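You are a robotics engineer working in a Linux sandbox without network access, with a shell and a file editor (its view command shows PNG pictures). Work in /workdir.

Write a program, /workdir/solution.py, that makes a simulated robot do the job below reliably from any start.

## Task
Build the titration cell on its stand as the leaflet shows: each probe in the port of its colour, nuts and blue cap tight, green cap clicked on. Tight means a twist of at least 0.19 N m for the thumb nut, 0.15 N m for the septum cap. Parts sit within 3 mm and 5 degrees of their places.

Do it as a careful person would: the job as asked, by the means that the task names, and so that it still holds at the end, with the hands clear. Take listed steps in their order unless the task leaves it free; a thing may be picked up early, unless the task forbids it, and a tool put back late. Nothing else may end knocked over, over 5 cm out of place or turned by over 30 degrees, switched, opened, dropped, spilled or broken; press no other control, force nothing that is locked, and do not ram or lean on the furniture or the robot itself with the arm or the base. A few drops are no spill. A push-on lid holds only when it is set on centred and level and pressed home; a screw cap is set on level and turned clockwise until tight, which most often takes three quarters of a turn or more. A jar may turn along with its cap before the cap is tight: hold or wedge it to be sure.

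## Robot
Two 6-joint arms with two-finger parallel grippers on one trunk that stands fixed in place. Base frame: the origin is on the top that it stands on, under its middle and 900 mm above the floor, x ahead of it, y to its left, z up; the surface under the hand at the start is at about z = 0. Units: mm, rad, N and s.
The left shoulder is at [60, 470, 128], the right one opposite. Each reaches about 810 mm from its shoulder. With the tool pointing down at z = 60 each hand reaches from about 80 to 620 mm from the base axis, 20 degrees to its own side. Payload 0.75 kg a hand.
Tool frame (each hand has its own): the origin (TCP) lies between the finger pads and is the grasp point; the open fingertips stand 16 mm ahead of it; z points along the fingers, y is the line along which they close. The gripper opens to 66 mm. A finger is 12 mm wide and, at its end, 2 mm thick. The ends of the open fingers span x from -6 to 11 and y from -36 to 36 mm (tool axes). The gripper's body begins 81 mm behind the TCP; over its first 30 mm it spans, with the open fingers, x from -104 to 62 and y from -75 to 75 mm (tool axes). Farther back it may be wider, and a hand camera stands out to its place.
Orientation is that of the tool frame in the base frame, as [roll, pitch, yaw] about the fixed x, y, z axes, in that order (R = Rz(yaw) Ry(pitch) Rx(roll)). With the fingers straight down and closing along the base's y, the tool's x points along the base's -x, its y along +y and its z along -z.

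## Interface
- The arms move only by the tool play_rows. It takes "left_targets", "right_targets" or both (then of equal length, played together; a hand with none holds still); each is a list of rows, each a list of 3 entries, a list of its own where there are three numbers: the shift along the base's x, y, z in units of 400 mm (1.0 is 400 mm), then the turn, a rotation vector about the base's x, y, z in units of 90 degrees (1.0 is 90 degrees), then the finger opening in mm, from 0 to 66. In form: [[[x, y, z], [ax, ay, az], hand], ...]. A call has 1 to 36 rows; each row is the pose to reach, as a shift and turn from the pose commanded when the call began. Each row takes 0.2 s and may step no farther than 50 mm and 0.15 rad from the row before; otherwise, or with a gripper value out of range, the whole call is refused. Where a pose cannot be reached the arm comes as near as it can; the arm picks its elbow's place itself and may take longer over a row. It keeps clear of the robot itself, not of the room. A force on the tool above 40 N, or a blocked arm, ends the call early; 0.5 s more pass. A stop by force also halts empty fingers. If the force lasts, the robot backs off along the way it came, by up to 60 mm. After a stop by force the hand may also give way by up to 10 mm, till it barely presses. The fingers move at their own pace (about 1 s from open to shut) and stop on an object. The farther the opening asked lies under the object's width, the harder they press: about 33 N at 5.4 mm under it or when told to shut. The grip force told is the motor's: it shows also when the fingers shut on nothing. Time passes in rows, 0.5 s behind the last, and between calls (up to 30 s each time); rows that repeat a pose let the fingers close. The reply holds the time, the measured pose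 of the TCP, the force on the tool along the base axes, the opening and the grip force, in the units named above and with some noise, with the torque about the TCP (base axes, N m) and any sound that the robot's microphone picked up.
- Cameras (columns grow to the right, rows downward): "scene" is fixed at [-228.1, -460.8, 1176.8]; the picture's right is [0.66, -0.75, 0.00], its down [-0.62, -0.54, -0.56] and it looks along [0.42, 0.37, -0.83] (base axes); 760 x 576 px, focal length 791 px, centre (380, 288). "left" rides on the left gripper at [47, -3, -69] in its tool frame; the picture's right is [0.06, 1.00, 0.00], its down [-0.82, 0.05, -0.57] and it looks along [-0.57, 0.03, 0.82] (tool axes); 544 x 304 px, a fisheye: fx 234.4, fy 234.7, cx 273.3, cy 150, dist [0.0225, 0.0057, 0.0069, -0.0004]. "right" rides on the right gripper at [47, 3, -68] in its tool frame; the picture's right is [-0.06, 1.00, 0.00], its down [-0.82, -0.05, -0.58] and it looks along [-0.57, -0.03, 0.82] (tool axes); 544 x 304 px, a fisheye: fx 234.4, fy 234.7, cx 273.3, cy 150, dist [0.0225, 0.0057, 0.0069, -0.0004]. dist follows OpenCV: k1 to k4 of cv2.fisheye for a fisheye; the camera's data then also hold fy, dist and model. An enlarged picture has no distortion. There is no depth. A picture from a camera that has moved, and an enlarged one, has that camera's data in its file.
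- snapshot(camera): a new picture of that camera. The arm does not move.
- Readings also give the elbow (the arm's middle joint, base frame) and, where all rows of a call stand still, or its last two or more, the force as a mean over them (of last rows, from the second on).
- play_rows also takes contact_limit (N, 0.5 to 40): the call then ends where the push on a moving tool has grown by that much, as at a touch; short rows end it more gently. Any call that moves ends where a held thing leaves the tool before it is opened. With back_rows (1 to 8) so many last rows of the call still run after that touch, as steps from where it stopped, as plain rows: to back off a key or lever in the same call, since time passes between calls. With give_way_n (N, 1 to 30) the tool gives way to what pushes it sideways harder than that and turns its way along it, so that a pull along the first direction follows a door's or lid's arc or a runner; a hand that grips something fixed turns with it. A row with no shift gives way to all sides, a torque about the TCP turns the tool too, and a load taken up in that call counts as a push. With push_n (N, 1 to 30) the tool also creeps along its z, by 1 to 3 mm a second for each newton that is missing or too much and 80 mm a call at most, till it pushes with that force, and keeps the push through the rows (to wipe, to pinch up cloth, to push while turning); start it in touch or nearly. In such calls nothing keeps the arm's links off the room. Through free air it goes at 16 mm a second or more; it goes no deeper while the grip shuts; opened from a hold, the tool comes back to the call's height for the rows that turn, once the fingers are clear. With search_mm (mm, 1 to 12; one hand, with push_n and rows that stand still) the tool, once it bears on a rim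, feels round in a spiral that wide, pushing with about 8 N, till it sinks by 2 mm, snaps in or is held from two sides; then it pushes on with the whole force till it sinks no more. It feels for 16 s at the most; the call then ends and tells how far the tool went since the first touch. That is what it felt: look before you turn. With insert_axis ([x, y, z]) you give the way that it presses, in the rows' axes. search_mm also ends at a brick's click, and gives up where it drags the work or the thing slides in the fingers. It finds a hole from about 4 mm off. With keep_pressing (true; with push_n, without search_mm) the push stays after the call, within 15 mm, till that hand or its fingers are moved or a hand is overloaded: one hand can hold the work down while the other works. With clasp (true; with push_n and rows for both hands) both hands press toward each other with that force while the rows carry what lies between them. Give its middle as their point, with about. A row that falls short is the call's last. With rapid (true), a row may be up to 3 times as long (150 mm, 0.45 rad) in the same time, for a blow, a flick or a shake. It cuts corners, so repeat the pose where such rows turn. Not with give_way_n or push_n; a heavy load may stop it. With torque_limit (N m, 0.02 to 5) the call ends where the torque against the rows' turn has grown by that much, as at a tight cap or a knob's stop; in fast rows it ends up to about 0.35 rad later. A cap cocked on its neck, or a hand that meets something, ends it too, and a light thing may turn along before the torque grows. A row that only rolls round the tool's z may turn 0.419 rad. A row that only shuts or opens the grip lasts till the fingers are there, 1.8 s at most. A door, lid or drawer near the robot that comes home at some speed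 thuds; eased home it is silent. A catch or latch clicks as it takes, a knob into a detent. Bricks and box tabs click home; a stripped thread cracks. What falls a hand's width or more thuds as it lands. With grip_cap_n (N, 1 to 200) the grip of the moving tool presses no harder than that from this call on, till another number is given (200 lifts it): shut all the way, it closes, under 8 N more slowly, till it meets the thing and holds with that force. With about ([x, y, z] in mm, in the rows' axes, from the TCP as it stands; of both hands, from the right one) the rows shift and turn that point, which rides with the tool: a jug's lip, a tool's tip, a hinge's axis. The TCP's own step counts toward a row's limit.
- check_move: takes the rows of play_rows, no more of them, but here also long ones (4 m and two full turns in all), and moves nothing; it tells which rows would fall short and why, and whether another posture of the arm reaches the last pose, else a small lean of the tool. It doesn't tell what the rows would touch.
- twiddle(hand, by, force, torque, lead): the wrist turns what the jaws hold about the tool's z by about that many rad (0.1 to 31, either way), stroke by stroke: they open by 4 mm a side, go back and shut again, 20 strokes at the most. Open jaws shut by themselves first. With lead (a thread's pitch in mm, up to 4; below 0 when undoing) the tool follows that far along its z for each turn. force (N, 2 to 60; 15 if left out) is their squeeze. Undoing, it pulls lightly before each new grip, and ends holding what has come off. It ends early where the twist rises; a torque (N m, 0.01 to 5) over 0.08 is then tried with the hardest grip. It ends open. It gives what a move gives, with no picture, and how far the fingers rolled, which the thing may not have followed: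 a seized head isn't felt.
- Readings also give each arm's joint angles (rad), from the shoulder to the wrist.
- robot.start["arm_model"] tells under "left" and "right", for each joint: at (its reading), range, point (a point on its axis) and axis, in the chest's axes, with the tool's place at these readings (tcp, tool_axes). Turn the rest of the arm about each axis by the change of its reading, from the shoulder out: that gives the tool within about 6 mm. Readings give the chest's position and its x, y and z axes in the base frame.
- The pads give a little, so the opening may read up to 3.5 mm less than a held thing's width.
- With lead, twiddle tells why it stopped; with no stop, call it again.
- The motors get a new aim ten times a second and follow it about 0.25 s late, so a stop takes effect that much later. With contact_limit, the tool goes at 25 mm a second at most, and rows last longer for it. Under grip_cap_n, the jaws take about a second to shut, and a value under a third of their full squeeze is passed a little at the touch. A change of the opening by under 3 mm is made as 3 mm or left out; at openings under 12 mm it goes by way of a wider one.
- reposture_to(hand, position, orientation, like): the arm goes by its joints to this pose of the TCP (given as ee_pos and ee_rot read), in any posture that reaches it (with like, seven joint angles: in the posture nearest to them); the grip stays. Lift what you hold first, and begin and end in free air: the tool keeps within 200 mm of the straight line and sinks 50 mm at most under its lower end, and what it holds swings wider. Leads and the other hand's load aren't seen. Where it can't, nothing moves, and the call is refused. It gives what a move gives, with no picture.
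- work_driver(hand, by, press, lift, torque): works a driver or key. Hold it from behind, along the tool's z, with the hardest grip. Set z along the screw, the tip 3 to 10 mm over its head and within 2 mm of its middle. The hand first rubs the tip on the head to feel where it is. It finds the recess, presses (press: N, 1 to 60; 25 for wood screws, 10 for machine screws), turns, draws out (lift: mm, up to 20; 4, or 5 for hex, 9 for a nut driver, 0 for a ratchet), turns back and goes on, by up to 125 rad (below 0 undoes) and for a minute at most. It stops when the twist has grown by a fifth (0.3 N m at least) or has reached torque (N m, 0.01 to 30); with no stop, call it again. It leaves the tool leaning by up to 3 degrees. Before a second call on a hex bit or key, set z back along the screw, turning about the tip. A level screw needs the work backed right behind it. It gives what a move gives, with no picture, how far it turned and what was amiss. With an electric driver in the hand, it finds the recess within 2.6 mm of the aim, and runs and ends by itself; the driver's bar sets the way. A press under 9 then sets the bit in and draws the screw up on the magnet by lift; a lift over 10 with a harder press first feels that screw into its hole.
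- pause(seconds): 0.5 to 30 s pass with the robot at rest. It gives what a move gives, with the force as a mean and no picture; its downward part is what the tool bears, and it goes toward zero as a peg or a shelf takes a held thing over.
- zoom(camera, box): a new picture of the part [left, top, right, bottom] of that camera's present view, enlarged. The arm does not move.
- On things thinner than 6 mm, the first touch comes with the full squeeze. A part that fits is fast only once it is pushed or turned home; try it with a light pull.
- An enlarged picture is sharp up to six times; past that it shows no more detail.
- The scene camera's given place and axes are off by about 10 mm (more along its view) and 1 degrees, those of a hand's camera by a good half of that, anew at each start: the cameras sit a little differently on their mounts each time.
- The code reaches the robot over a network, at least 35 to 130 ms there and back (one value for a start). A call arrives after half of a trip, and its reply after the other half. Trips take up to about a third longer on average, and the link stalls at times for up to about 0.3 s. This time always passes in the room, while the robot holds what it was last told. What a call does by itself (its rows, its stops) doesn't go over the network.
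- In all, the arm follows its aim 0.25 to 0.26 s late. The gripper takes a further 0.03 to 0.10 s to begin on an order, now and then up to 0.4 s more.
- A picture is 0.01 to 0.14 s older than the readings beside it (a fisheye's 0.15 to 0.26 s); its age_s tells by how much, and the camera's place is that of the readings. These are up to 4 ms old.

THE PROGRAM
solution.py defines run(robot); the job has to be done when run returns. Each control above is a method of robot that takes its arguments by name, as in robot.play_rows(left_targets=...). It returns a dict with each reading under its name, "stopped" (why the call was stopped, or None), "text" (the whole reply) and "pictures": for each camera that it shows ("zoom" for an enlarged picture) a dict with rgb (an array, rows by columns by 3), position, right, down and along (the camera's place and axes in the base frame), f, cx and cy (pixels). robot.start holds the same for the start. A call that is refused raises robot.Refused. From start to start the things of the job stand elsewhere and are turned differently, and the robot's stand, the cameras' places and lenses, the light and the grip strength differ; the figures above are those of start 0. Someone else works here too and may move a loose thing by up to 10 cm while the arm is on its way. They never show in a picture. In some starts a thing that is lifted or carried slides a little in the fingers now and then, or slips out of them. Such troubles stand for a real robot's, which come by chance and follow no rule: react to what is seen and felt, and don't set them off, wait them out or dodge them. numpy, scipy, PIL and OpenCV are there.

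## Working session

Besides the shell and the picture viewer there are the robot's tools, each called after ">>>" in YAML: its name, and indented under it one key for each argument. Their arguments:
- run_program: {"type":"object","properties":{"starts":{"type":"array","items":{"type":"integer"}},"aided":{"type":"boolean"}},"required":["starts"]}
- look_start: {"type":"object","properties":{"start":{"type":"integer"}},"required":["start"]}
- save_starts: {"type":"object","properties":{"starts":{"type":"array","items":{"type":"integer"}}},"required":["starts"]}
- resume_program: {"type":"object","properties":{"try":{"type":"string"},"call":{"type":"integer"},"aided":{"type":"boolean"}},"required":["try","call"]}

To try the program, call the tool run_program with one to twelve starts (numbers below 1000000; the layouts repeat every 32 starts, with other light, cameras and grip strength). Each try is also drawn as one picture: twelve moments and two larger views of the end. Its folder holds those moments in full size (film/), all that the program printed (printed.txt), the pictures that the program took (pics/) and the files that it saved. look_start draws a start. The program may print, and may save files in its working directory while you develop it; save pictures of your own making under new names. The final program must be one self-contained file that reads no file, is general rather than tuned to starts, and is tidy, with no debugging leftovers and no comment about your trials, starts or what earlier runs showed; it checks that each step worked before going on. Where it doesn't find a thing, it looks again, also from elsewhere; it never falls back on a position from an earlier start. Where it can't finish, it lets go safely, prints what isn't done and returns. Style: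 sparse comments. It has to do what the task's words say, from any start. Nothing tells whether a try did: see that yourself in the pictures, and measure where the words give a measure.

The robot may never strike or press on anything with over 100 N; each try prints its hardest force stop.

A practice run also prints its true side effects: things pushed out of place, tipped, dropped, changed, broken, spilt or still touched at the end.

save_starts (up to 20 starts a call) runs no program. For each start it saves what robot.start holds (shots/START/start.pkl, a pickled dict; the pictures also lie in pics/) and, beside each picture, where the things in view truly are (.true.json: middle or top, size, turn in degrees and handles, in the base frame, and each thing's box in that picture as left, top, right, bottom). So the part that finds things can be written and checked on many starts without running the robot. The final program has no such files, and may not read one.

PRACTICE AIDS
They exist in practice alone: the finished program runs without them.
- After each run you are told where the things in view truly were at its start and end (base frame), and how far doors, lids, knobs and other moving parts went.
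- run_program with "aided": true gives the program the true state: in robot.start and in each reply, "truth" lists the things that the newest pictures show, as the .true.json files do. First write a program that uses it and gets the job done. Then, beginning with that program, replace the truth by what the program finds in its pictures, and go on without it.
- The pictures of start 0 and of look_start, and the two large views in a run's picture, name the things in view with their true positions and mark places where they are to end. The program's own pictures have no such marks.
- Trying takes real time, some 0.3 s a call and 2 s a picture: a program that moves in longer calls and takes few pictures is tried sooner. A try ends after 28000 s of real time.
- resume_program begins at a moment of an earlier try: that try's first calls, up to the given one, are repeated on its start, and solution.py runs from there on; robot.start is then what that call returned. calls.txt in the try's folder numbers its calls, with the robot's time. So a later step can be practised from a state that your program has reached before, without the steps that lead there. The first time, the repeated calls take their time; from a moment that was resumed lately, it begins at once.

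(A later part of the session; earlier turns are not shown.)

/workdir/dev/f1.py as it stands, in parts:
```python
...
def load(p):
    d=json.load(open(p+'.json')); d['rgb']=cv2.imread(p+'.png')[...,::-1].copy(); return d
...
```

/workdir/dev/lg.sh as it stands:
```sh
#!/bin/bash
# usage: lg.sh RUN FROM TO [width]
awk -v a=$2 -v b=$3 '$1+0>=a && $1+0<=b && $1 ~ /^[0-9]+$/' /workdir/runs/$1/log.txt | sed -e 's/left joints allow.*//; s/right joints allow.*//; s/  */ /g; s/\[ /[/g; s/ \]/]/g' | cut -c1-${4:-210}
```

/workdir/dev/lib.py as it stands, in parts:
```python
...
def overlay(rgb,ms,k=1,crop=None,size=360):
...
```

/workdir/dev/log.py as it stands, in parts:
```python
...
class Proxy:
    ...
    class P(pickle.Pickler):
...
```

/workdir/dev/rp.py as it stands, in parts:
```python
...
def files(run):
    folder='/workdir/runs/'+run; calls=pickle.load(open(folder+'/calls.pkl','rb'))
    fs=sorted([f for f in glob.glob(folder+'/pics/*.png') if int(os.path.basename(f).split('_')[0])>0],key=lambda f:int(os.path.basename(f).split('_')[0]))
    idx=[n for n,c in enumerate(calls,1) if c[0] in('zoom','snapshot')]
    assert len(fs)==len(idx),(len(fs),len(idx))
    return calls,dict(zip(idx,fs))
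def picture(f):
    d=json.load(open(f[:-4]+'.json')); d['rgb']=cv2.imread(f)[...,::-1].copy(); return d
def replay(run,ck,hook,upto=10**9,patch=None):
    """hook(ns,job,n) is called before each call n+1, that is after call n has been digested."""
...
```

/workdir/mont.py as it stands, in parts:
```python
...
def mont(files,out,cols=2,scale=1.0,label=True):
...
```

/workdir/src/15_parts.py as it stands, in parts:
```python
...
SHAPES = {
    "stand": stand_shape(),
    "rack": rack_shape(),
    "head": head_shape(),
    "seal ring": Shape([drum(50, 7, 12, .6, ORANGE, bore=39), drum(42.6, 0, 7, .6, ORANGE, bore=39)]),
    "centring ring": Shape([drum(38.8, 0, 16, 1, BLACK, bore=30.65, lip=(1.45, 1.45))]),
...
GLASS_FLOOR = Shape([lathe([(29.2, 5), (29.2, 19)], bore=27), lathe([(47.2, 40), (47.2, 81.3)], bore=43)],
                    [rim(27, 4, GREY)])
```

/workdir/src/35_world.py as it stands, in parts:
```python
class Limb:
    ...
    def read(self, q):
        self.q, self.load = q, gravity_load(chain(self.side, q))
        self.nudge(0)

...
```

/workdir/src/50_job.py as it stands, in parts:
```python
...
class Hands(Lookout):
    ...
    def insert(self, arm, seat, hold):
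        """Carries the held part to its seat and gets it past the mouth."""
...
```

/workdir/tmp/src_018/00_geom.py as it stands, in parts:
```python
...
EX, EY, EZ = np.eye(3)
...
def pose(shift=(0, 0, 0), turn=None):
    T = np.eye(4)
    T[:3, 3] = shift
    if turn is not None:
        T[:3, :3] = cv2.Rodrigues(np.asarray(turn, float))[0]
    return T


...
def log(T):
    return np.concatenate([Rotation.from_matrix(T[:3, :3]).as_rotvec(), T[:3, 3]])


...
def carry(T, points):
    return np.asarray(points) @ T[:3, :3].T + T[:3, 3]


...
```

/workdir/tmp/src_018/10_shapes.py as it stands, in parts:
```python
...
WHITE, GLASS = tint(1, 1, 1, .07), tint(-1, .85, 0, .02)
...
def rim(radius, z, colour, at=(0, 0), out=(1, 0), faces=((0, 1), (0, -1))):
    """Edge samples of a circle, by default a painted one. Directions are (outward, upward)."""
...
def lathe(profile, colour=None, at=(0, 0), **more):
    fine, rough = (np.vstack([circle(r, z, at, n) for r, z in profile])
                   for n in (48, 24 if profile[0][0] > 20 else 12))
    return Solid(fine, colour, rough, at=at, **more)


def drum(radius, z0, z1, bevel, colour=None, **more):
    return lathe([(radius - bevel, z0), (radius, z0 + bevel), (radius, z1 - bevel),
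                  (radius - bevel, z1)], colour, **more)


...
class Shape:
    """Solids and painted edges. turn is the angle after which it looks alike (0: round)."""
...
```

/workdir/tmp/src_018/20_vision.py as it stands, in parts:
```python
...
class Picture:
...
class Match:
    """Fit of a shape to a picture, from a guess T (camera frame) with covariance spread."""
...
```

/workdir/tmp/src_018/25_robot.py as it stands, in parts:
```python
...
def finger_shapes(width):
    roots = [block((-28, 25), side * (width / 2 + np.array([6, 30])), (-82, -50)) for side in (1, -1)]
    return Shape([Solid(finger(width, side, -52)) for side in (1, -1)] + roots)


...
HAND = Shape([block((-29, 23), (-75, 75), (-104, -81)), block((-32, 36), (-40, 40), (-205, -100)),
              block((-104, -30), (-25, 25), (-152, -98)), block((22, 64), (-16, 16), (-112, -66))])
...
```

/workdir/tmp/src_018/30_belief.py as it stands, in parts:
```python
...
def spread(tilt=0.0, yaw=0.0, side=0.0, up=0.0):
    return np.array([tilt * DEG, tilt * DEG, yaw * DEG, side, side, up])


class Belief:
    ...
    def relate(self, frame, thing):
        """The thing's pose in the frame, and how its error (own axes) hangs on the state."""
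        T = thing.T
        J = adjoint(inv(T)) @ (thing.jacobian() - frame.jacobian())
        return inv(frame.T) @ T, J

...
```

```bash
cd /workdir && dev/lg.sh 022_start17 141 156 220; dev/lg.sh 022_start19 116 128 200 | grep -v play;  dev/lg.sh 022_start8 116 134 200 | grep -v play; dev/lg.sh 022_start14 88 100 220; cat mont.py; python - <<'E'
import sys; sys.path.insert(0,'/workdir')
from mont import mont
import cv2,glob,os
ims=[]
for r,ns in(('17',range(142,154)),('19',range(117,127)),('8',range(118,131))):
    for n in ns:
        f='runs/022_start%s/ov/%03d.jpg'%(r,n)
        if os.path.exists(f): im=cv2.imread(f); ims.append(cv2.resize(im,(380,int(380*im.shape[0]/im.shape[1]))))
print(len(ims)); mont(ims[:25],'tmp/m.png',5)
E
```

```text
141 # s f4382 head100/0 cent80/5 stan79/5 cros62/13
141 centring ring true [418. -170. 46.] tilt0 z[38.0, 54.0] est-true [0.9 1.7 -0.4] | stand true [0.4 1.1 1.]
141 ended [(True, False), (True, False)] [-0.23 0.01 -27.19 -0.4 0.51 -0.92]
141 STEP glass real 348 cpu 27
141 PICK glass right slope 48* [726. -177. 41.]
142 . play r 16 t260 p [736.8 -224.8 118.3] F [-12. -3.3 -0.1] Mz 0.01 q-0.02 w 16.60 0.10 
143 # r f249 fing83/1 glas67/0
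143 glass true [724. -181. 41.] tilt0 z[0.0, 82.0] est-true [2.1 4. -0.3] | stand true [0.3 1.1 1.]
144 . play r 3 t261 p [736.6 -224. 107.] F [13.8 4.3 0.6] Mz 0.01 q-0.02 w 16.60 0.00 
145 # r f240 fing81/1 glas32/1!(58)
145 glass true [724. -181. 41.] tilt0 z[0.0, 82.0] est-true [2.1 4. -0.3] | stand true [0.3 1.1 1.]
146 # r f219 fing77/1 glas36/0!(59)
146 glass true [724. -181. 41.] tilt0 z[0.0, 82.0] est-true [2.1 4. -0.3] | stand true [0.3 1.1 1.]
147 # r f219 fing79/1 glas43/0!(54)
147 glass true [724. -181. 41.] tilt0 z[0.0, 82.0] est-true [2.1 4. -0.3] | stand true [0.3 1.1 1.]
147 FIND glass
148 # s f3018 seal96/0 stan92/6!(5)
148 found glass [726.27 -177.1 40.65] true [724. -181. 41.] tilt0 z[0.0, 82.0] est-true [2.3 3.9 -0.3]
148 trouble the glass was not where it had been
148 trouble the glass was not where it had been
148 PICK glass right slope 54* [726. -177. 41.]
149 . play r 3 t263 p [736.5 -223.2 116.5] F [2.5 1.1 -3.9] Mz -0.01 q-0.02 w 16.60 0.10 
150 . play r 5 t265 p [735.4 -223.2 116.5] F [9.4 4.3 -1.7] Mz 0.00 q-0.02 w 16.60 0.00 
151 # r f244 fing69/0 glas42/0!(53)
151 glass true [724. -181. 41.] tilt0 z[0.0, 82.0] est-true [2.3 3.9 -0.3] | stand true [0.3 1.1 1.]
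152 # r f219 fing68/0 glas45/1!(56)
152 glass true [724. -181. 41.] tilt0 z[0.0, 82.0] est-true [2.3 3.9 -0.3] | stand true [0.3 1.1 1.]
153 # r f219 fing68/0 glas47/1!(54)
153 glass true [724. -181. 41.] tilt0 z[0.0, 82.0] est-true [2.3 3.9 -0.3] | stand true [0.3 1.1 1.]
153 FIND glass
154 # s f3018 seal96/0 stan92/4!(5)
154 found glass [726.18 -177. 40.65] true [724. -181. 41.] tilt0 z[0.0, 82.0] est-true [2.2 4. -0.3]
154 trouble the glass was not where it had been
154 trouble the glass was not where it had been
154 PICK glass right slope 48* [726. -177. 41.]
155 . play r 5 t267 p [736.8 -224.9 118.6] F [-12.4 -5.7 -1.9] Mz 0.02 q-0.02 w 16.60 0.00 
156 # r f248 fing81/1 glas65/0
156 glass true [724. -181. 41.] tilt0 z[0.0, 82.0] est-true [2.1 4. -0.4] | stand true [0.3 1.1 1.]
116 # s f3302 rack91/0 nut100/0 stan78/1!(13)
116 glass true [252. -32. 79.] tilt0 z[38.0, 120.0] est-true [-2.8 0.5 -0.7] | stand e [-3. -0.1 0.7]
116 ended [(True, False), (False, False)] [-0.18 0.25 109.92 -1.33 -1.34 -0.54]
116 STEP cross real 274 cpu 18
116 PICK cross right slope 15* [506. -253. 6.]
121 # r f656 fing91/1 cros18/1!(83)
121 cross true [490. -325. 6.] tilt0 z[0.0, 12.0] est-true [15.6 72.2 -0.3] | stand e [-3. -0.1 0.7]
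122 # r f426 fing96/1 rack100/5 cros10/1!(90)
122 cross true [490. -325. 6.] tilt0 z[0.0, 12.0] est-true [15.2 72.1 -0.3] | stand e [-3.2 -0.2 0.7]
123 # r f284 fing95/0 rack93/0 dosi100/0 sept96/10 cros13/13!(79)
123 cross true [490. -325. 6.] tilt0 z[0.0, 12.0] est-true [15.4 72.2 -0.3] | stand e [-3.1 -0.1 0.7]
123 FIND cross
124 # s f3782 rack80/1 elec96/0 drai100/2 dosi95/0 dryi84/0 sept98/0 stan47/1!(7)
127 # r f260 fing97/0 rack91/0 head100/0!(11) drai100/2 dosi100/0 dryi68/1 sept100/2 stan84/3
127 found cross [489.47 -322.83 6.54] true [490. -325. 6.] tilt0 z[0.0, 12.0] est-true [-0.5 2.2 0.5]
127 trouble the cross was not where it had been
127 trouble the cross was not where it had been
127 PICK cross right slope 0* [489. -323. 7.]
117 seated -0.65
121 # l f328 fing100/0 rack100/0 blue100/0 nut94/0 sept87/0 stan79/1 glas35/0!(100) cros57/3
121 glass true [240. 157. 79.] tilt0 z[38.0, 120.0] est-true [4.3 -1.2 -0.] | stand e [3.4 -1.2 0.8]
122 # s f3079 rack100/0!(11) nut91/0 stan76/0 cros81/1
122 glass true [240. 157. 79.] tilt0 z[38.0, 120.0] est-true [4.4 -1.2 -0.] | stand e [3.4 -1.2 0.8]
122 ended [(False, True), (False, False)] [-0. -0. -102.27 0. 0. 0.]
122 STEP cross real 284 cpu 17
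122 PICK cross left slope 9 [404. 96. 6.]
124 # l f546 fing79/0 rack100/0!(12) blue96/0 gree98/1 cros95/5
124 cross true [401. 97. 6.] tilt0 z[0.0, 12.0] est-true [3.2 -1.1 -0.] | stand e [3.3 -1.1 0.8]
126 # l f573 fing99/0 cros29/1!(100)
126 cross true [475. 139. 6.] tilt0 z[0.0, 12.0] est-true [-70.8 -43.1 -0.] | stand e [3.3 -1.1 0.8]
127 # l f271 fing99/0 gree99/1 cros25/9!(88)
127 cross true [475. 139. 6.] tilt0 z[0.0, 12.0] est-true [-70.8 -43.1 -0.] | stand e [3.2 -1.1 0.8]
128 # l f219 fing97/0 rack100/1!(11) gree99/0 cros20/5!(77)
128 cross true [475. 139. 6.] tilt0 z[0.0, 12.0] est-true [-70.8 -43.1 -0.] | stand e [3.2 -1.1 0.8]
128 FIND cross
129 # s f2762 rack94/2 drai100/0 dosi100/0 dryi81/1 blue100/0 nut95/0 stan77/0
132 # l f260 fing98/0 rack100/1 head46/2!(6) elec92/3 drai100/1 dosi100/1 dryi71/0 blue100/0 gree99/0 nut85/1
132 found cross [479.07 138.19 5.74] true [475. 139. 6.] tilt0 z[0.0, 12.0] est-true [4.1 -0.8 -0.3]
132 trouble the cross was not where it had been
132 trouble the cross was not where it had been
132 PICK cross left slope 9 [479. 138. 6.]
134 # l f556 fing93/0 blue94/1 cros98/0
134 cross true [475. 139. 6.] tilt0 z[0.0, 12.0] est-true [4.1 -0.8 -0.3] | stand e [3.2 -1.1 0.8]
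 88 # s f2360 rack100/0 nut89/0 nut93/0 stan71/0
 88 glass true [323. 175. 79.] tilt0 z[38.0, 120.0] est-true [0.9 -0.6 -0.5] | stand e [1.6 -1.1 0.4]
 88 ended [(True, False), (False, False)] [-0.12 0.01 100.32 1.03 0.99 -0.]
 88 STEP cross real 227 cpu 13
 88 PICK cross left slope 43* [506. -6. 6.]
 89 . play l 21 t174 p [508.4 6.8 67.8] F [-9.8 9.8 -1.] Mz 0.02 q-0.81 w 21.60 0.10 
 90 # l f621 fing100/1 cros85/1
 90 cross true [505. -5. 6.] tilt0 z[0.0, 12.0] est-true [1.3 -1.4 -0.3] | stand e [1.6 -1.4 0.4]
 91 . play l 5 t176 p [507.2 7.4 37.] F [-0.5 -0.9 2.] Mz 0.01 q-0.83 w 21.60 0.00 
 92 # l f663 fing100/0 cros89/0
 92 cross true [505. -5. 6.] tilt0 z[0.0, 12.0] est-true [1.3 -1.4 -0.3] | stand e [1.6 -1.4 0.4]
 93 . play l 4 t178 p [509.5 5.9 26.4] F [-7.7 8.3 9.] Mz -0.03 q-0.83 w 21.60 0.50 
 94 . play l 3 t179 p [510.5 5.1 26.5] F [-8.5 8.7 9.] Mz -0.04 q-0.84 w 21.60 0.50 
 95 . play l 3 t180 p [510.7 4.9 26.6] F [10.1 -9.3 4.6] Mz -0.02 q-0.83 w 21.20 0.00 
 96 . play l 3 t181 p [510.8 4.8 26.4] F [3.8 -3. 14.1] Mz -0.07 q-0.83 w 21.60 0.30 
 96 trouble the hand does not get to its place
 96 trouble the hand does not get to its place
 96 PICK cross left slope 44* [506. -6. 6.]
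 97 . play l 5 t184 p [509.6 7. 53.9] F [-3.2 3. -2.6] Mz -0.02 q-0.81 w 21.60 0.10 
 98 . play l 7 t186 p [505.2 9.9 54.7] F [2.1 -3. -2.6] Mz 0.00 q-1.10 w 21.60 0.00 
 99 # l f677 fing100/0 cros61/4
 99 cross true [507. -7. 6.] tilt0 z[0.0, 12.0] est-true [-0.6 0.4 -0.3] | stand e [1.8 -1.5 0.4]
100 . play l 4 t188 p [508.4 7. 33.] F [0.1 -0.9 2.4] Mz -0.01 q-1.11 w 21.60 0.00 
import sys, cv2, numpy as np
def mont(files,out,cols=2,scale=1.0,label=True):
    ims=[cv2.imread(f) if isinstance(f,str) else f for f in files]
    if scale!=1: ims=[cv2.resize(i,None,fx=scale,fy=scale,interpolation=cv2.INTER_AREA if scale<1 else cv2.INTER_CUBIC) for i in ims]
    h=max(i.shape[0] for i in ims); w=max(i.shape[1] for i in ims)
    rows=(len(ims)+cols-1)//cols
    M=np.zeros((rows*h,cols*w,3),np.uint8)
    for k,i in enumerate(ims):
        i=i.copy()
        if label and isinstance(files[k],str): cv2.putText(i,files[k].split('/')[-1][:-4],(3,12),0,0.45,(0,255,255),1)
        M[k//cols*h:k//cols*h+i.shape[0],k%cols*w:k%cols*w+i.shape[1]]=i
    cv2.imwrite(out,M)
if __name__=='__main__':
    mont(sys.argv[4:],sys.argv[1],int(sys.argv[2]),float(sys.argv[3]))
19
```

View /workdir/tmp/m.png

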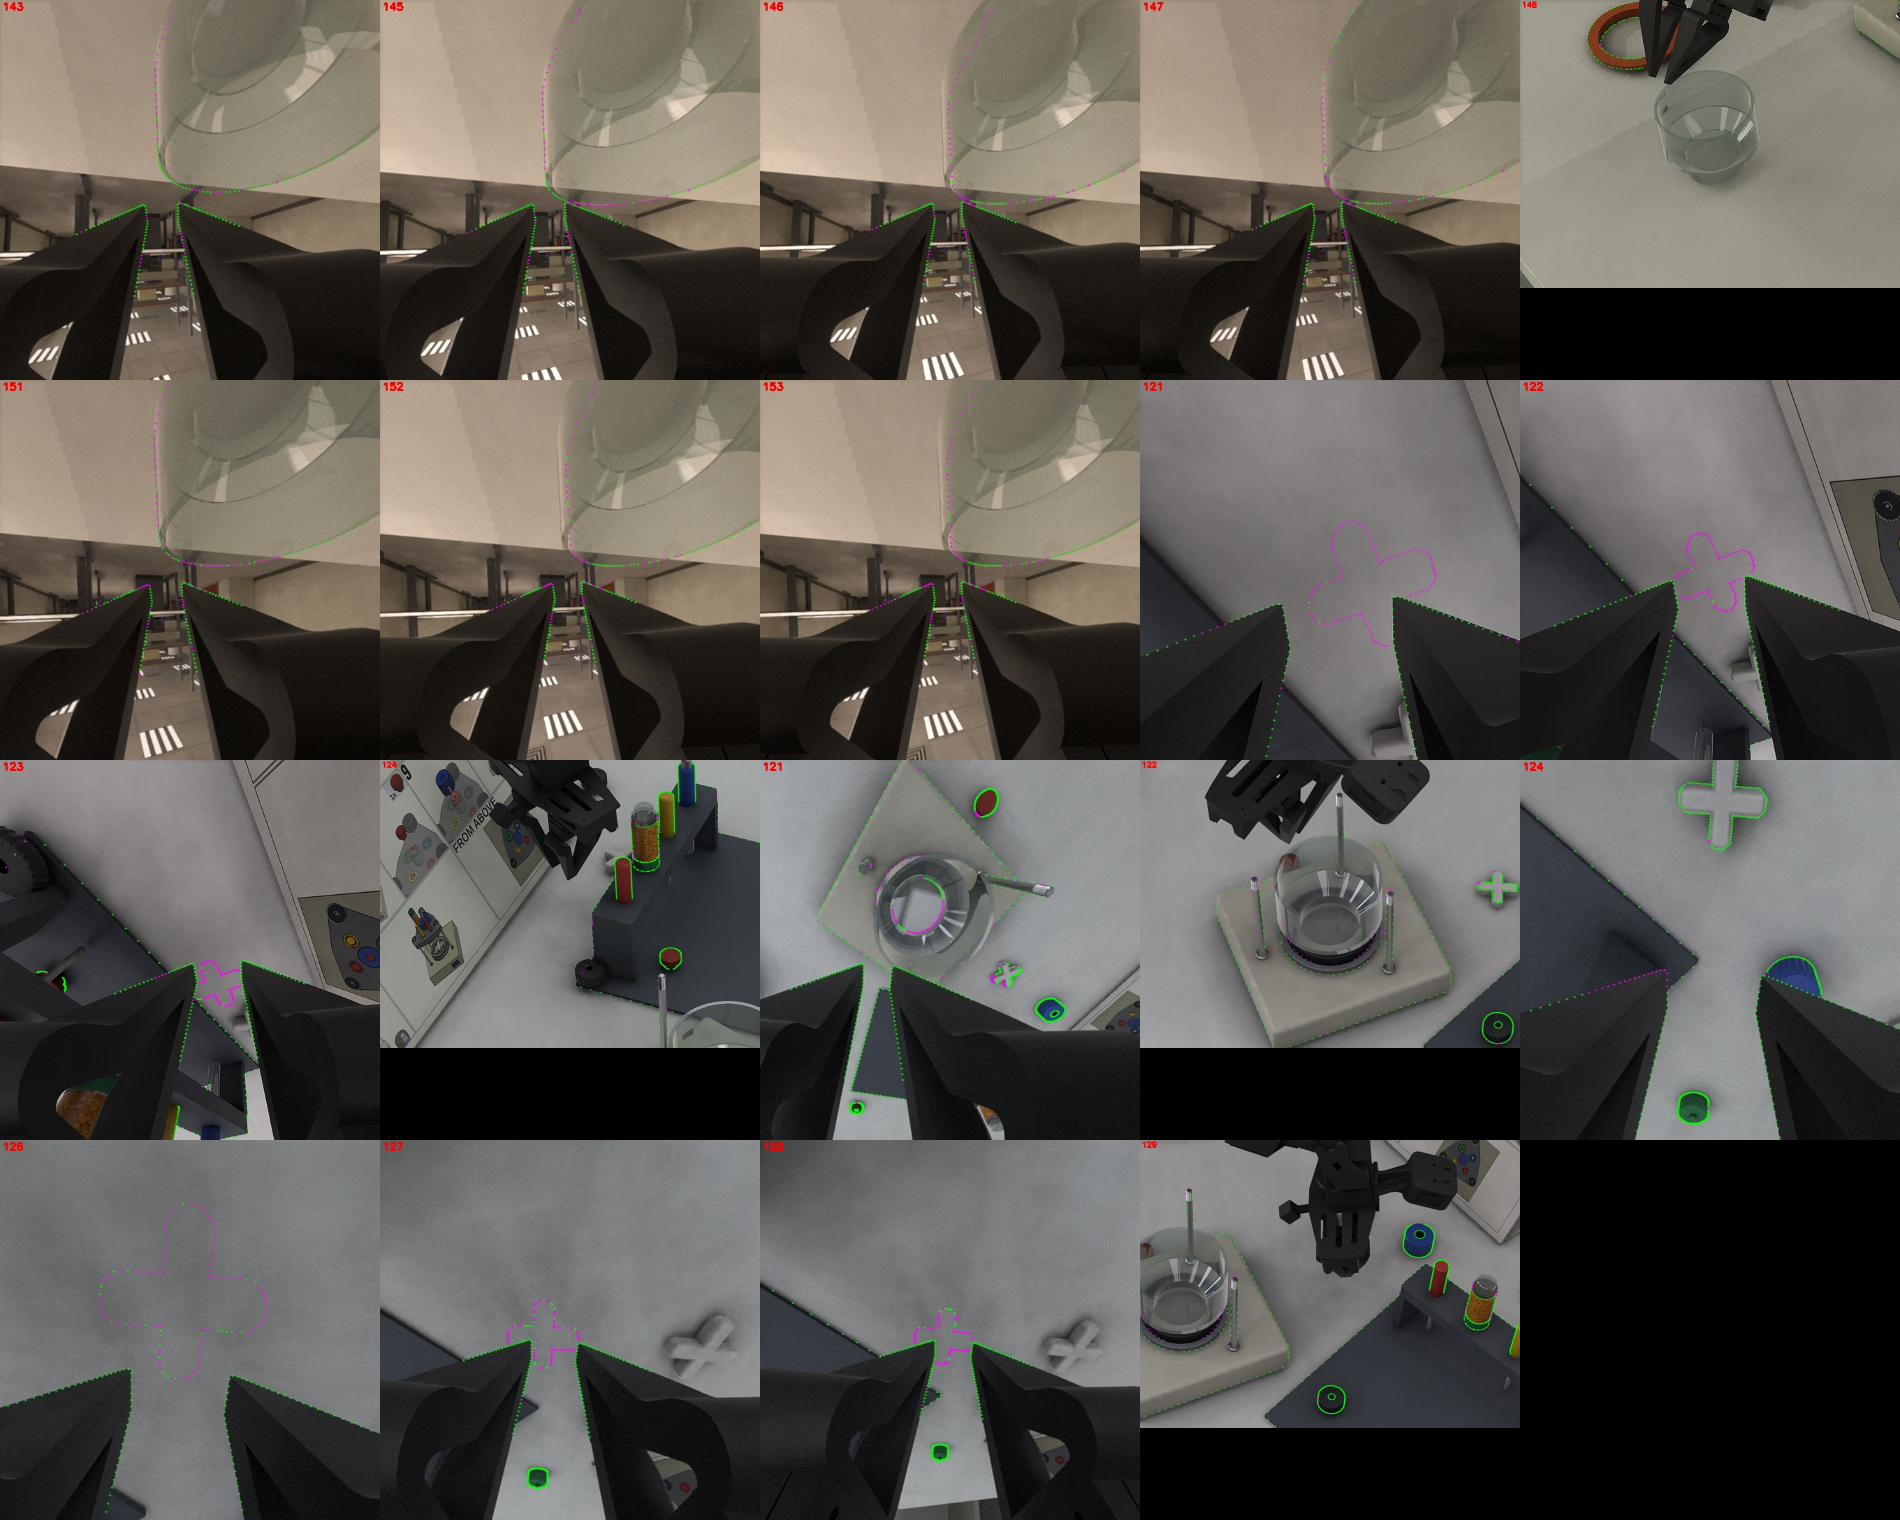

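```bash
cd /workdir && cat > dev/g3.py <<'E'
from lib import *
import rp,re
ims=[]
for run in ['022_start17','022_start19','022_start14','022_start8','018_start2','018_start16']:
    calls,pics=rp.files(run); L=open('/workdir/runs/%s/log.txt'%run).read().split('\n')
    n0=next(int(l.split()[0]) for l in L if 'PICK glass' in l)
    ns=[n for n in pics if n>n0 and calls[n-1][1]['camera']!='scene'][:2]
    for n in ns:
        print(run,n,[l for l in L if l.startswith('%3d    #'%n)])
        rgb=rp.picture(pics[n])['rgb']; f=rgb.astype(np.float32)+8; g=cv2.GaussianBlur((f[...,1]*.85-f[...,0])/f.mean(2),(0,0),1)
        g=np.clip((g-np.median(g))*1500+128,0,255).astype(np.uint8); h=rgb.shape[0]*2//3
        ims+=[cv2.resize(rgb[:h,:,::-1],(480,320)),cv2.resize(cv2.cvtColor(g[:h],cv2.COLOR_GRAY2BGR),(480,320))]
mont(ims,'/workdir/tmp/m.png',4)
E
cd dev && python g3.py
```

```text
022_start17 143 ['143    # r f249 fing83/1 glas67/0']
022_start17 145 ['145    # r f240 fing81/1 glas32/1!(58)']
022_start19 79 [' 79    # l f347 fing100/1 cent52/1!(19) stan43/7 glas64/3']
022_start19 81 [' 81    # l f316 fing100/1 stan46/2!(10) glas60/0']
022_start14 66 [' 66    # l f329 fing100/0 rack100/0!(11) stan53/1!(9) glas71/0']
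022_start14 68 [' 68    # l f299 fing100/0 rack93/0!(9) stan60/1!(8) glas73/0']
022_start8 100 ['100    # l f326 fing99/0 head96/2 blue100/0!(10) sept100/0 stan95/2!(8) glas75/0 cros62/5']
022_start8 102 ['102    # l f300 fing99/0 head76/0 blue100/0!(12) sept98/0 stan90/1!(8) glas69/0 cros62/5']
018_start2 64 [' 64    # l f327 fing99/0 seal100/1!(9) cent71/1 stan71/9 glas68/1']
018_start2 66 [' 66    # l f298 fing100/0 seal91/0 cent84/0 stan52/4 glas65/0']
018_start16 66 [' 66    # l f311 fing98/1 stan99/0!(8) glas68/6']
018_start16 68 [' 68    # l f282 fing100/1 stan85/1!(8) glas62/1']
```

View /workdir/tmp/m.png

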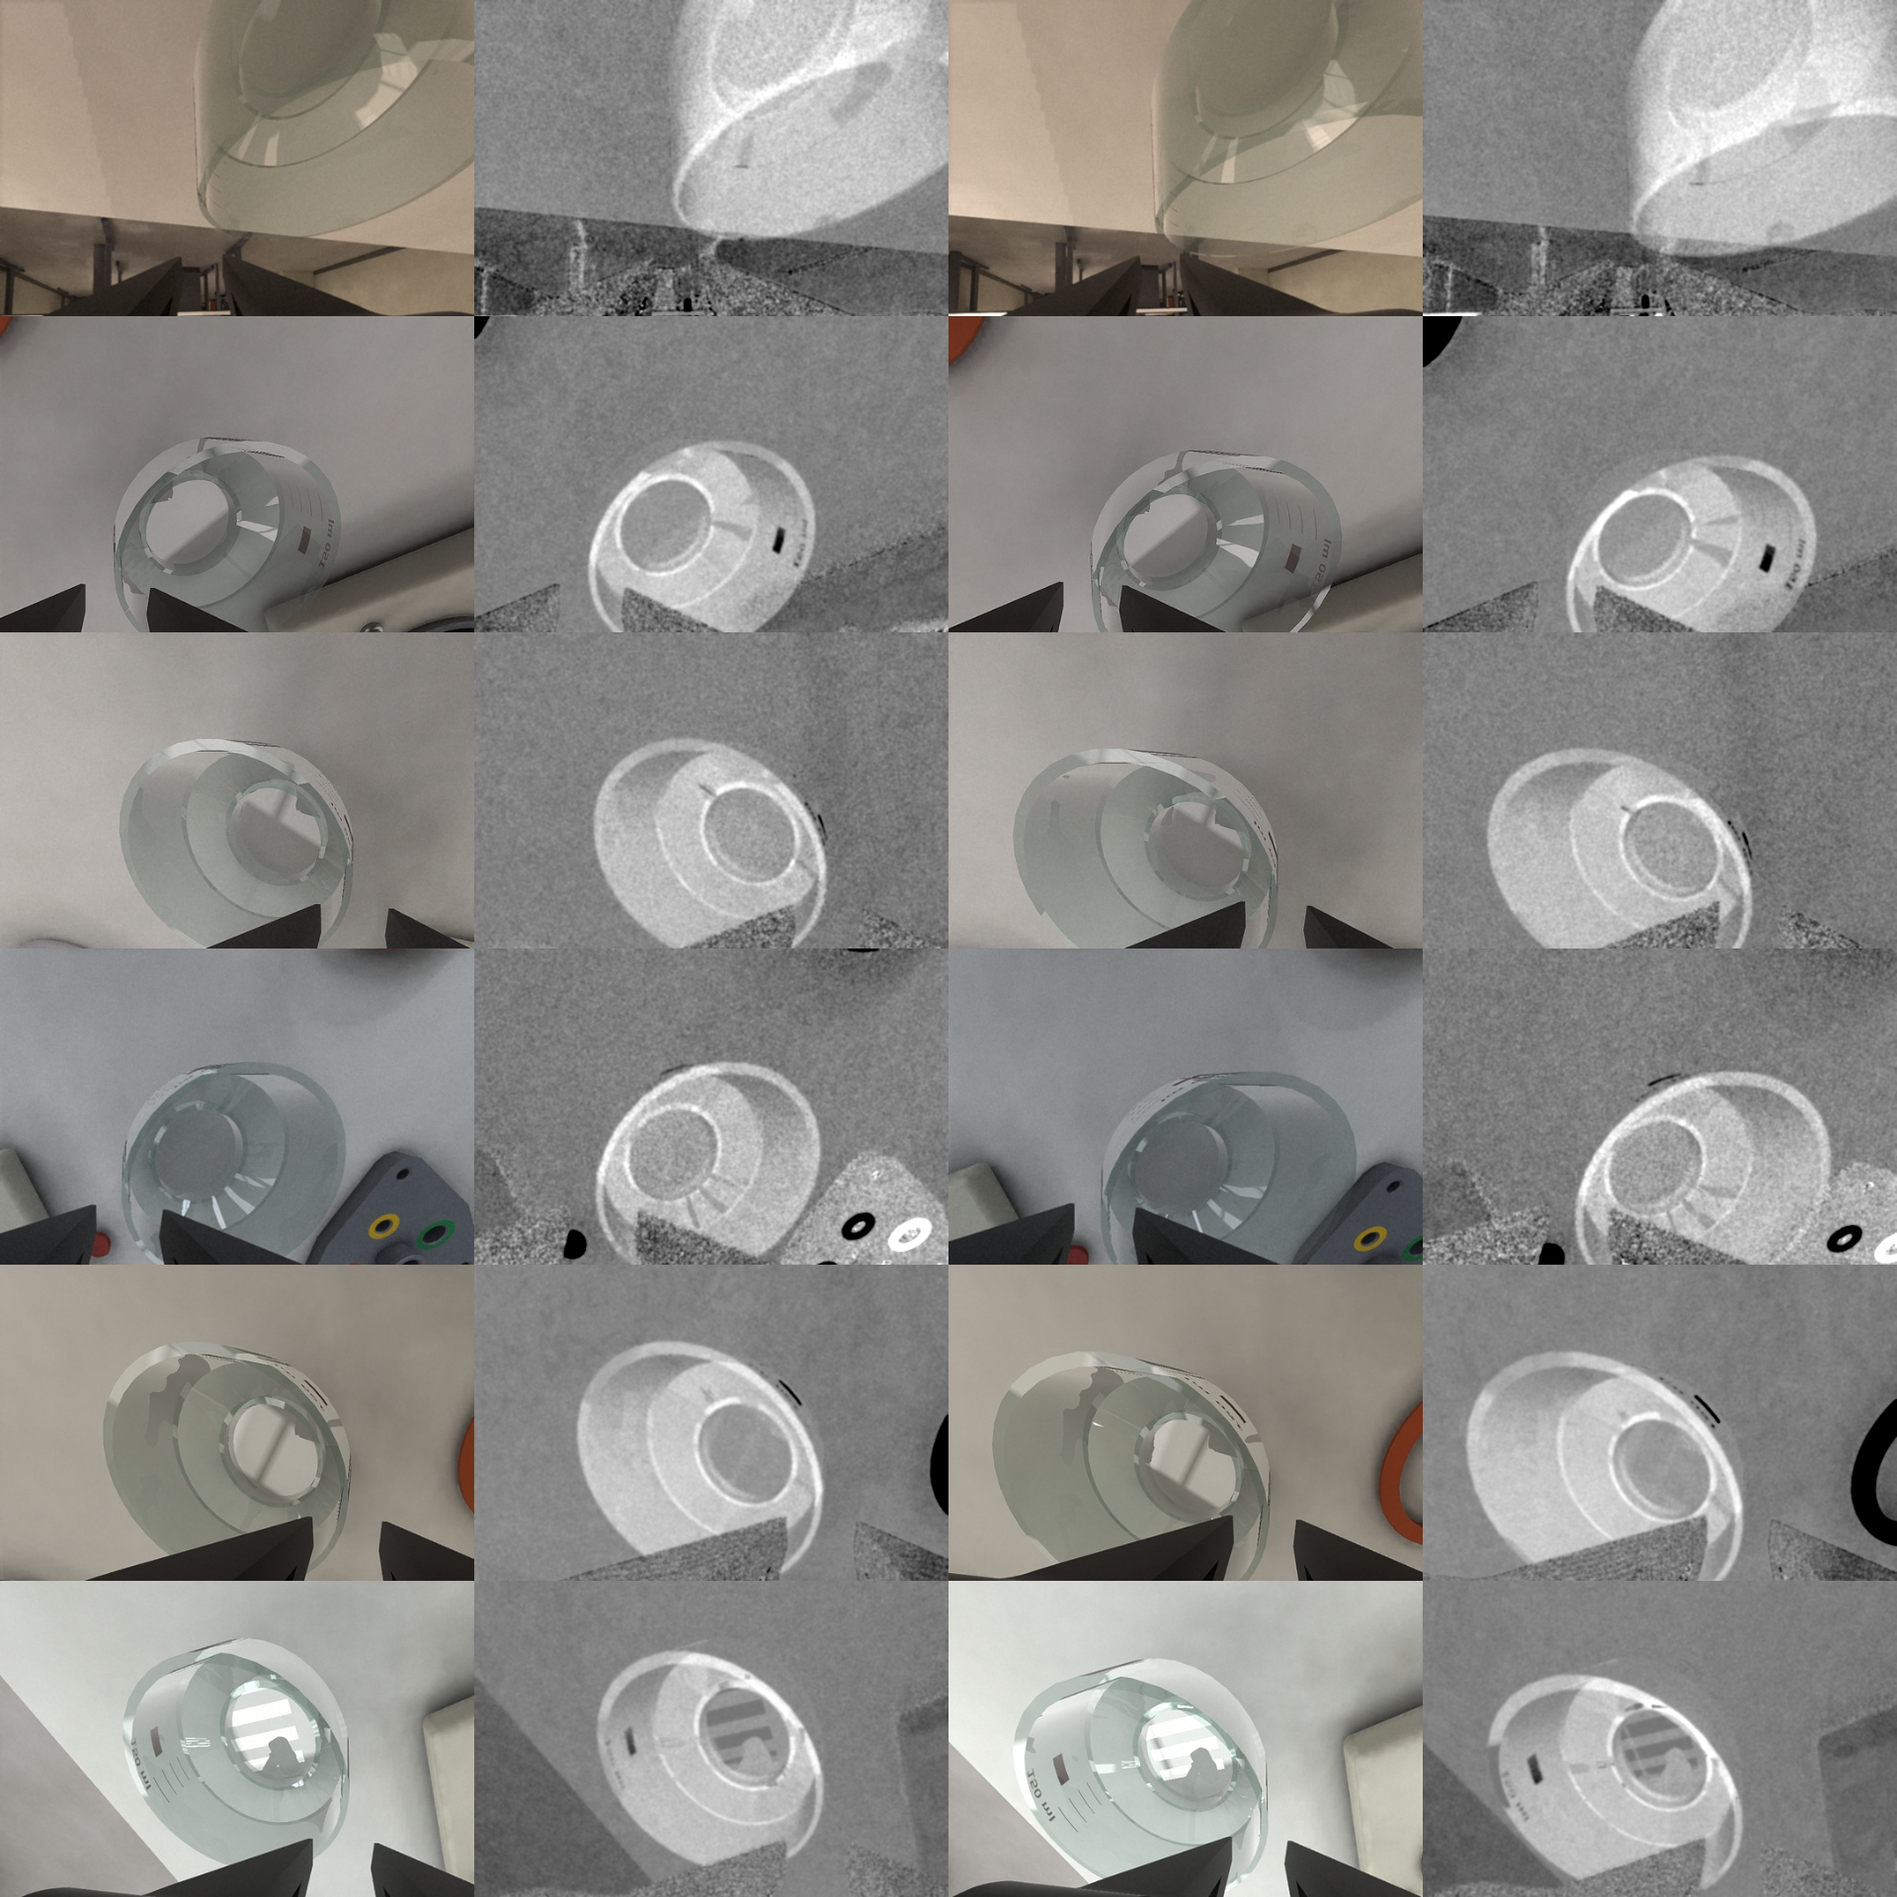

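```bash
cd /workdir && cat > dev/g4.py <<'E'
"""collect hand pictures of the glass (table, held, fitted) with beliefs"""
import rp,pickle,glob,numpy as np
out=[]
for run in ['022_start17','022_start19','022_start14','022_start8','018_start2','018_start16','018_start8','018_start14']:
    L=open('/workdir/runs/%s/log.txt'%run).read().split('\n'); calls,pics=rp.files(run)
    n0=next(int(l.split()[0]) for l in L if 'STEP glass' in l); n1=next(int(l.split()[0]) for l in L if ('STEP seal' in l))
    def hook(ns,J,n):
        W=J.world
        if n in pics and n>n0 and W.source:
            g=W['glass']; back=ns['inv'](W.camera.T); c=W['cross']
            T,Jm=W.belief.relate(W.camera,g)
            out.append(dict(run=run,n=n,src=W.source,file=pics[n],balance=W.balance[W.source],cam=W.camera.T,glass=T,cov=Jm@W.belief.P@Jm.T,stand=back@W['stand'].T,
              state='F' if g.fitted else 'T' if g.parent is ns['GROUND'] else 'H',cross=back@c.T,cstate='F' if c.fitted else 'T' if c.parent is ns['GROUND'] else 'H',
              tool={s:back@l.tool.T for s,l in W.limbs.items()},widths={s:l.width for s,l in W.limbs.items()},truth=calls[n-1][2].get('truth'),
              things=[(t.kind,back@t.T) for t in W.things if t.known and t is not g]))
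    try: rp.replay(run,n0,hook,n1)
    except Exception as e: print(run,repr(e))
    print(run,len(out))
pickle.dump(out,open('/workdir/dev/g4.pkl','wb'))
E
cd dev && python g4.py
```

```text
022_start17 29
022_start19 75
022_start14 101
022_start8 125
018_start2 150
018_start16 177
018_start8 209
018_start14 242
```

```bash
cd /workdir && cat > dev/g5.py <<'E'
from lib import *
import rp
S=pickle.load(open('g4.pkl','rb'))
def blockers(r):
    return [(finger_shapes(round(r['widths'][s])),T,.5) for s,T in r['tool'].items()]+[(HAND,T,8) for s,T in r['tool'].items() if s!=r['src']]+[(SHAPES[k],T,-.5) for k,T in r['things'] if k not in('centring ring',)]
def near(ro,ri,z,g=1): return Shape([lathe([(ro,z-2),(ro,z-1)],bore=ri)],[rim(ro,z,GLASS*g)]+([rim(ri,z,GLASS*g,out=(-1,0))] if 0 else []))
def both(ro,ri,z,g=1): return Shape([drum(5,0,1,.1)],[rim(ro,z,GLASS*g),rim(ri,z,GLASS*g,out=(-1,0))])
def outer(ro,z,g=1): return Shape([drum(5,0,1,.1)],[rim(ro,z,GLASS*g)])
ims=[]
for r in S:
    if r['src']=='scene' or r['state']!=sys.argv[1] or r['glass'][2,3]>330: continue
    rgb=rp.picture(r['file'])['rgb']; pic=Picture(rp.picture(r['file']),r['balance']); cov=np.diag(spread(.3 if r['state']!='H' else 2,0,2,.6)**2)
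    s='%s %d %4d'%(r['run'],r['n'],r['glass'][2,3]); ms=[]
    for sh in(SHAPES['glass'],outer(47.2,81.3),both(47.2,44.2,81.3),both(47.2,44.2,81.3,1.5))+((GLASS_FLOOR,) if r['state']=='F' else ()):
        m=Match(pic,sh,r['glass'],cov,blockers(r)); ms.append(m)
        top=lambda T:carry(r['cam']@T,[0,0,81*(sh is not GLASS_FLOOR)])
        s+=' | %2d/%2d %s'%(m.score*100,m.shown*100,(top(m.T)-(top(r['glass']) if r['state']!='F' else top(r['stand']@pose(EZ*38)))).round(1))
    if r['state']=='F':
        T={u['name'][:6]:np.array(u['centre']) for u in r['truth']}
        if 'glass ' in T and 'cell s' in T: s+=' true %s'%(T['glass ']-T['cell s'])[:2]
    if ms[2].count>12 and ms[2].shown>.2: print(s); ims.append(overlay(rgb,ms[2:3],crop=ms[2],size=310))
mont(ims[:36],'/workdir/tmp/m.png',6)
E
cd dev && python g5.py T
```

```text
022_start17 143   95 | 68/56 [-0.4 -0.2  0. ] | 72/81 [ 0.5  0.3 -0.2] | 55/84 [ 0.7  0.4 -0.2] | 61/84 [ 0.7  0.4 -0.2]
022_start17 145   93 | 44/57 [-0.8 -0.6 -0.4] | 49/80 [ 0.1 -0.  -0.3] | 42/83 [ 0.7  0.1 -0.4] | 48/83 [ 0.6  0.1 -0.4]
022_start17 146   93 | 42/60 [-1.4 -0.8 -0.4] | 54/80 [ 0.3 -0.1 -0.4] | 42/83 [ 0.7  0.  -0.4] | 48/83 [ 0.7  0.1 -0.4]
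022_start17 147   93 | 37/60 [-0.7 -0.5 -0.5] | 46/80 [ 0.5  0.  -0.5] | 38/83 [ 0.6 -0.  -0.3] | 44/83 [ 0.6 -0.  -0.3]
022_start17 151   84 | 44/52 [-1.1 -0.7  0. ] | 45/79 [ 0.2  0.1 -0.1] | 41/82 [ 0.6  0.2 -0.1] | 48/82 [ 0.5  0.2 -0.2]
022_start17 152   84 | 52/54 [-2.3 -0.7 -0.1] | 56/79 [ 0.1  0.3 -0.2] | 42/82 [ 0.5  0.4 -0.1] | 48/82 [ 0.5  0.4 -0.1]
022_start17 153   84 | 48/54 [-1.4 -0.3 -0. ] | 51/79 [ 0.1  0.4 -0. ] | 43/82 [ 0.5  0.5 -0.2] | 50/82 [ 0.5  0.6 -0.2]
022_start17 156   94 | 67/56 [-0.3 -0.   0.1] | 72/81 [ 0.4  0.3 -0.2] | 55/84 [ 0.7  0.3 -0.2] | 61/84 [ 0.7  0.3 -0.2]
022_start17 158   92 | 46/58 [-1.2 -0.7 -0.1] | 54/78 [ 0.8  0.1 -0. ] | 45/83 [ 1.   0.3 -0.1] | 52/83 [ 0.9  0.3 -0.1]
022_start17 159   92 | 41/59 [-2.6 -1.1 -0.1] | 45/78 [-0.3 -0.1 -0.1] | 43/82 [ 0.9  0.3 -0.1] | 51/82 [ 0.9  0.3 -0.1]
022_start17 160   93 | 46/60 [-1.6 -0.6 -0.2] | 51/78 [ 0.8  0.4 -0.2] | 44/82 [ 0.9  0.4 -0.1] | 50/82 [ 0.9  0.4 -0.1]
022_start17 164   83 | 48/52 [-0.8  0.2 -0.6] | 53/79 [-0.3  0.3 -0.7] | 44/82 [ 0.5  0.6 -0.9] | 51/82 [ 0.5  0.6 -0.9]
022_start17 165   83 | 46/54 [-1.6 -0.5 -0.4] | 49/79 [ 0.2  0.2 -0.2] | 44/82 [ 0.7  0.4 -0.3] | 51/82 [ 0.6  0.4 -0.3]
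022_start17 166   83 | 50/53 [-0.8 -0.5 -0.2] | 47/80 [ 0.6  0.2 -0.2] | 44/82 [ 0.9  0.2 -0.2] | 49/82 [ 0.8  0.2 -0.2]
022_start17 169   94 | 66/56 [ 0.1  0.1 -0. ] | 68/82 [ 0.3  0.3 -0.1] | 54/84 [ 0.7  0.4 -0.2] | 60/84 [ 0.7  0.4 -0.2]
022_start17 171   93 | 46/57 [-0.8 -0.7 -0. ] | 50/78 [ 0.1 -0.1 -0.1] | 44/82 [ 0.7  0.1 -0.2] | 48/82 [ 0.6  0.  -0.2]
022_start17 172   93 | 38/60 [-0.4 -0.4 -0.4] | 54/77 [ 0.  -0.1 -0.2] | 41/82 [ 0.8  0.2 -0.2] | 47/82 [ 0.8  0.2 -0.2]
022_start17 173   93 | 40/60 [-1.7 -0.8 -0.4] | 55/75 [-0.2 -0.  -0.5] | 45/81 [ 0.6  0.1 -0.6] | 50/81 [ 0.6  0.1 -0.6]
022_start17 177   83 | 53/52 [-2.  -1.   0.2] | 51/79 [0.2 0.  0.2] | 45/81 [0.6 0.1 0.1] | 52/81 [0.5 0.1 0.1]
022_start17 178   81 | 51/53 [-0.1 -0.   0. ] | 58/79 [-0.4 -0.1 -0.1] | 46/81 [-0.9 -0.3  0. ] | 51/81 [-0.9 -0.3  0. ]
022_start17 180   83 | 43/55 [ 0.7 -0.1 -0.2] | 46/77 [-0.7  0.  -0.2] | 42/80 [-0.7 -0.2 -0.1] | 47/80 [-0.7 -0.2 -0.1]
022_start17 181   83 | 45/56 [ 0.2  0.1 -0.3] | 57/77 [-0.8 -0.2 -0.2] | 44/80 [-0.8 -0.3 -0.1] | 50/80 [-0.8 -0.3 -0.1]
022_start17 182   83 | 45/57 [ 0.4 -0.4 -0.1] | 53/77 [-0.6 -0.2 -0.2] | 43/80 [-0.9 -0.4 -0.1] | 48/80 [-0.9 -0.5 -0.1]
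022_start19 79  198 | 64/80 [0.2 0.1 0. ] | 78/78 [ 0.2 -0.1 -0.2] | 62/77 [ 0.2 -0.1 -0.3] | 68/77 [ 0.2 -0.1 -0.3]
022_start19 81  177 | 59/77 [ 0. -0. -0.] | 67/75 [ 0.1 -0.2 -0.2] | 58/73 [ 0.1 -0.3 -0.2] | 63/73 [ 0.1 -0.3 -0.2]
022_start14 66  188 | 71/80 [ 0.  -0.  -0.1] | 75/78 [ 0.  -0.2 -0.2] | 55/77 [-0.  -0.2 -0.3] | 59/77 [-0.  -0.2 -0.3]
022_start14 68  166 | 73/79 [ 0.  0. -0.] | 83/75 [ 0.  -0.1 -0.1] | 63/74 [ 0.  -0.2 -0.2] | 68/74 [ 0.  -0.2 -0.2]
022_start8 100  192 | 76/79 [-0.1 -0.1  0.2] | 90/76 [-0.  -0.1  0. ] | 70/76 [ 0.  -0.1 -0.1] | 74/76 [ 0.  -0.1 -0.1]
022_start8 102  170 | 66/76 [-0.  -0.1  0.1] | 88/73 [ 0.2 -0.   0. ] | 82/72 [ 0.2 -0.  -0. ] | 86/72 [ 0.2 -0.  -0. ]
018_start2 64  182 | 68/78 [-0.1  0.1  0. ] | 80/75 [-0.2 -0.1 -0.2] | 63/75 [-0.2 -0.1 -0.2] | 67/75 [-0.2 -0.1 -0.2]
018_start2 66  163 | 66/76 [ 0.1 -0.   0.1] | 78/72 [-0.  -0.2 -0. ] | 64/72 [-0.  -0.2 -0.1] | 68/72 [-0.  -0.2 -0.1]
018_start16 66  176 | 69/84 [-0.  -0.1 -0.1] | 87/81 [-0.2 -0.2 -0.3] | 69/81 [-0.2 -0.2 -0.4] | 71/81 [-0.2 -0.2 -0.4]
018_start16 68  156 | 62/81 [ 0.  -0.   0.1] | 80/76 [-0.  -0.1 -0.1] | 70/75 [-0.1 -0.1 -0.1] | 73/75 [-0.1 -0.1 -0.1]
018_start8 114  192 | 76/79 [-0.1 -0.1  0.1] | 86/78 [ 0.  -0.1 -0.2] | 71/77 [ 0.  -0.1 -0.2] | 74/77 [ 0.  -0.1 -0.2]
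018_start8 116  169 | 69/77 [-0.  -0.1  0.1] | 88/72 [ 0.1 -0.  -0. ] | 80/72 [ 0.1 -0.1  0. ] | 86/72 [ 0.1 -0.1  0. ]
018_start14 71  187 | 70/81 [ 0. -0. -0.] | 81/78 [-0.  -0.2 -0.2] | 57/78 [-0.  -0.3 -0.3] | 62/78 [-0.  -0.2 -0.3]
018_start14 73  167 | 73/78 [-0.  -0.   0.1] | 80/75 [-0.1 -0.2 -0. ] | 62/74 [-0.1 -0.2 -0.1] | 68/74 [-0.1 -0.2 -0.1]
```

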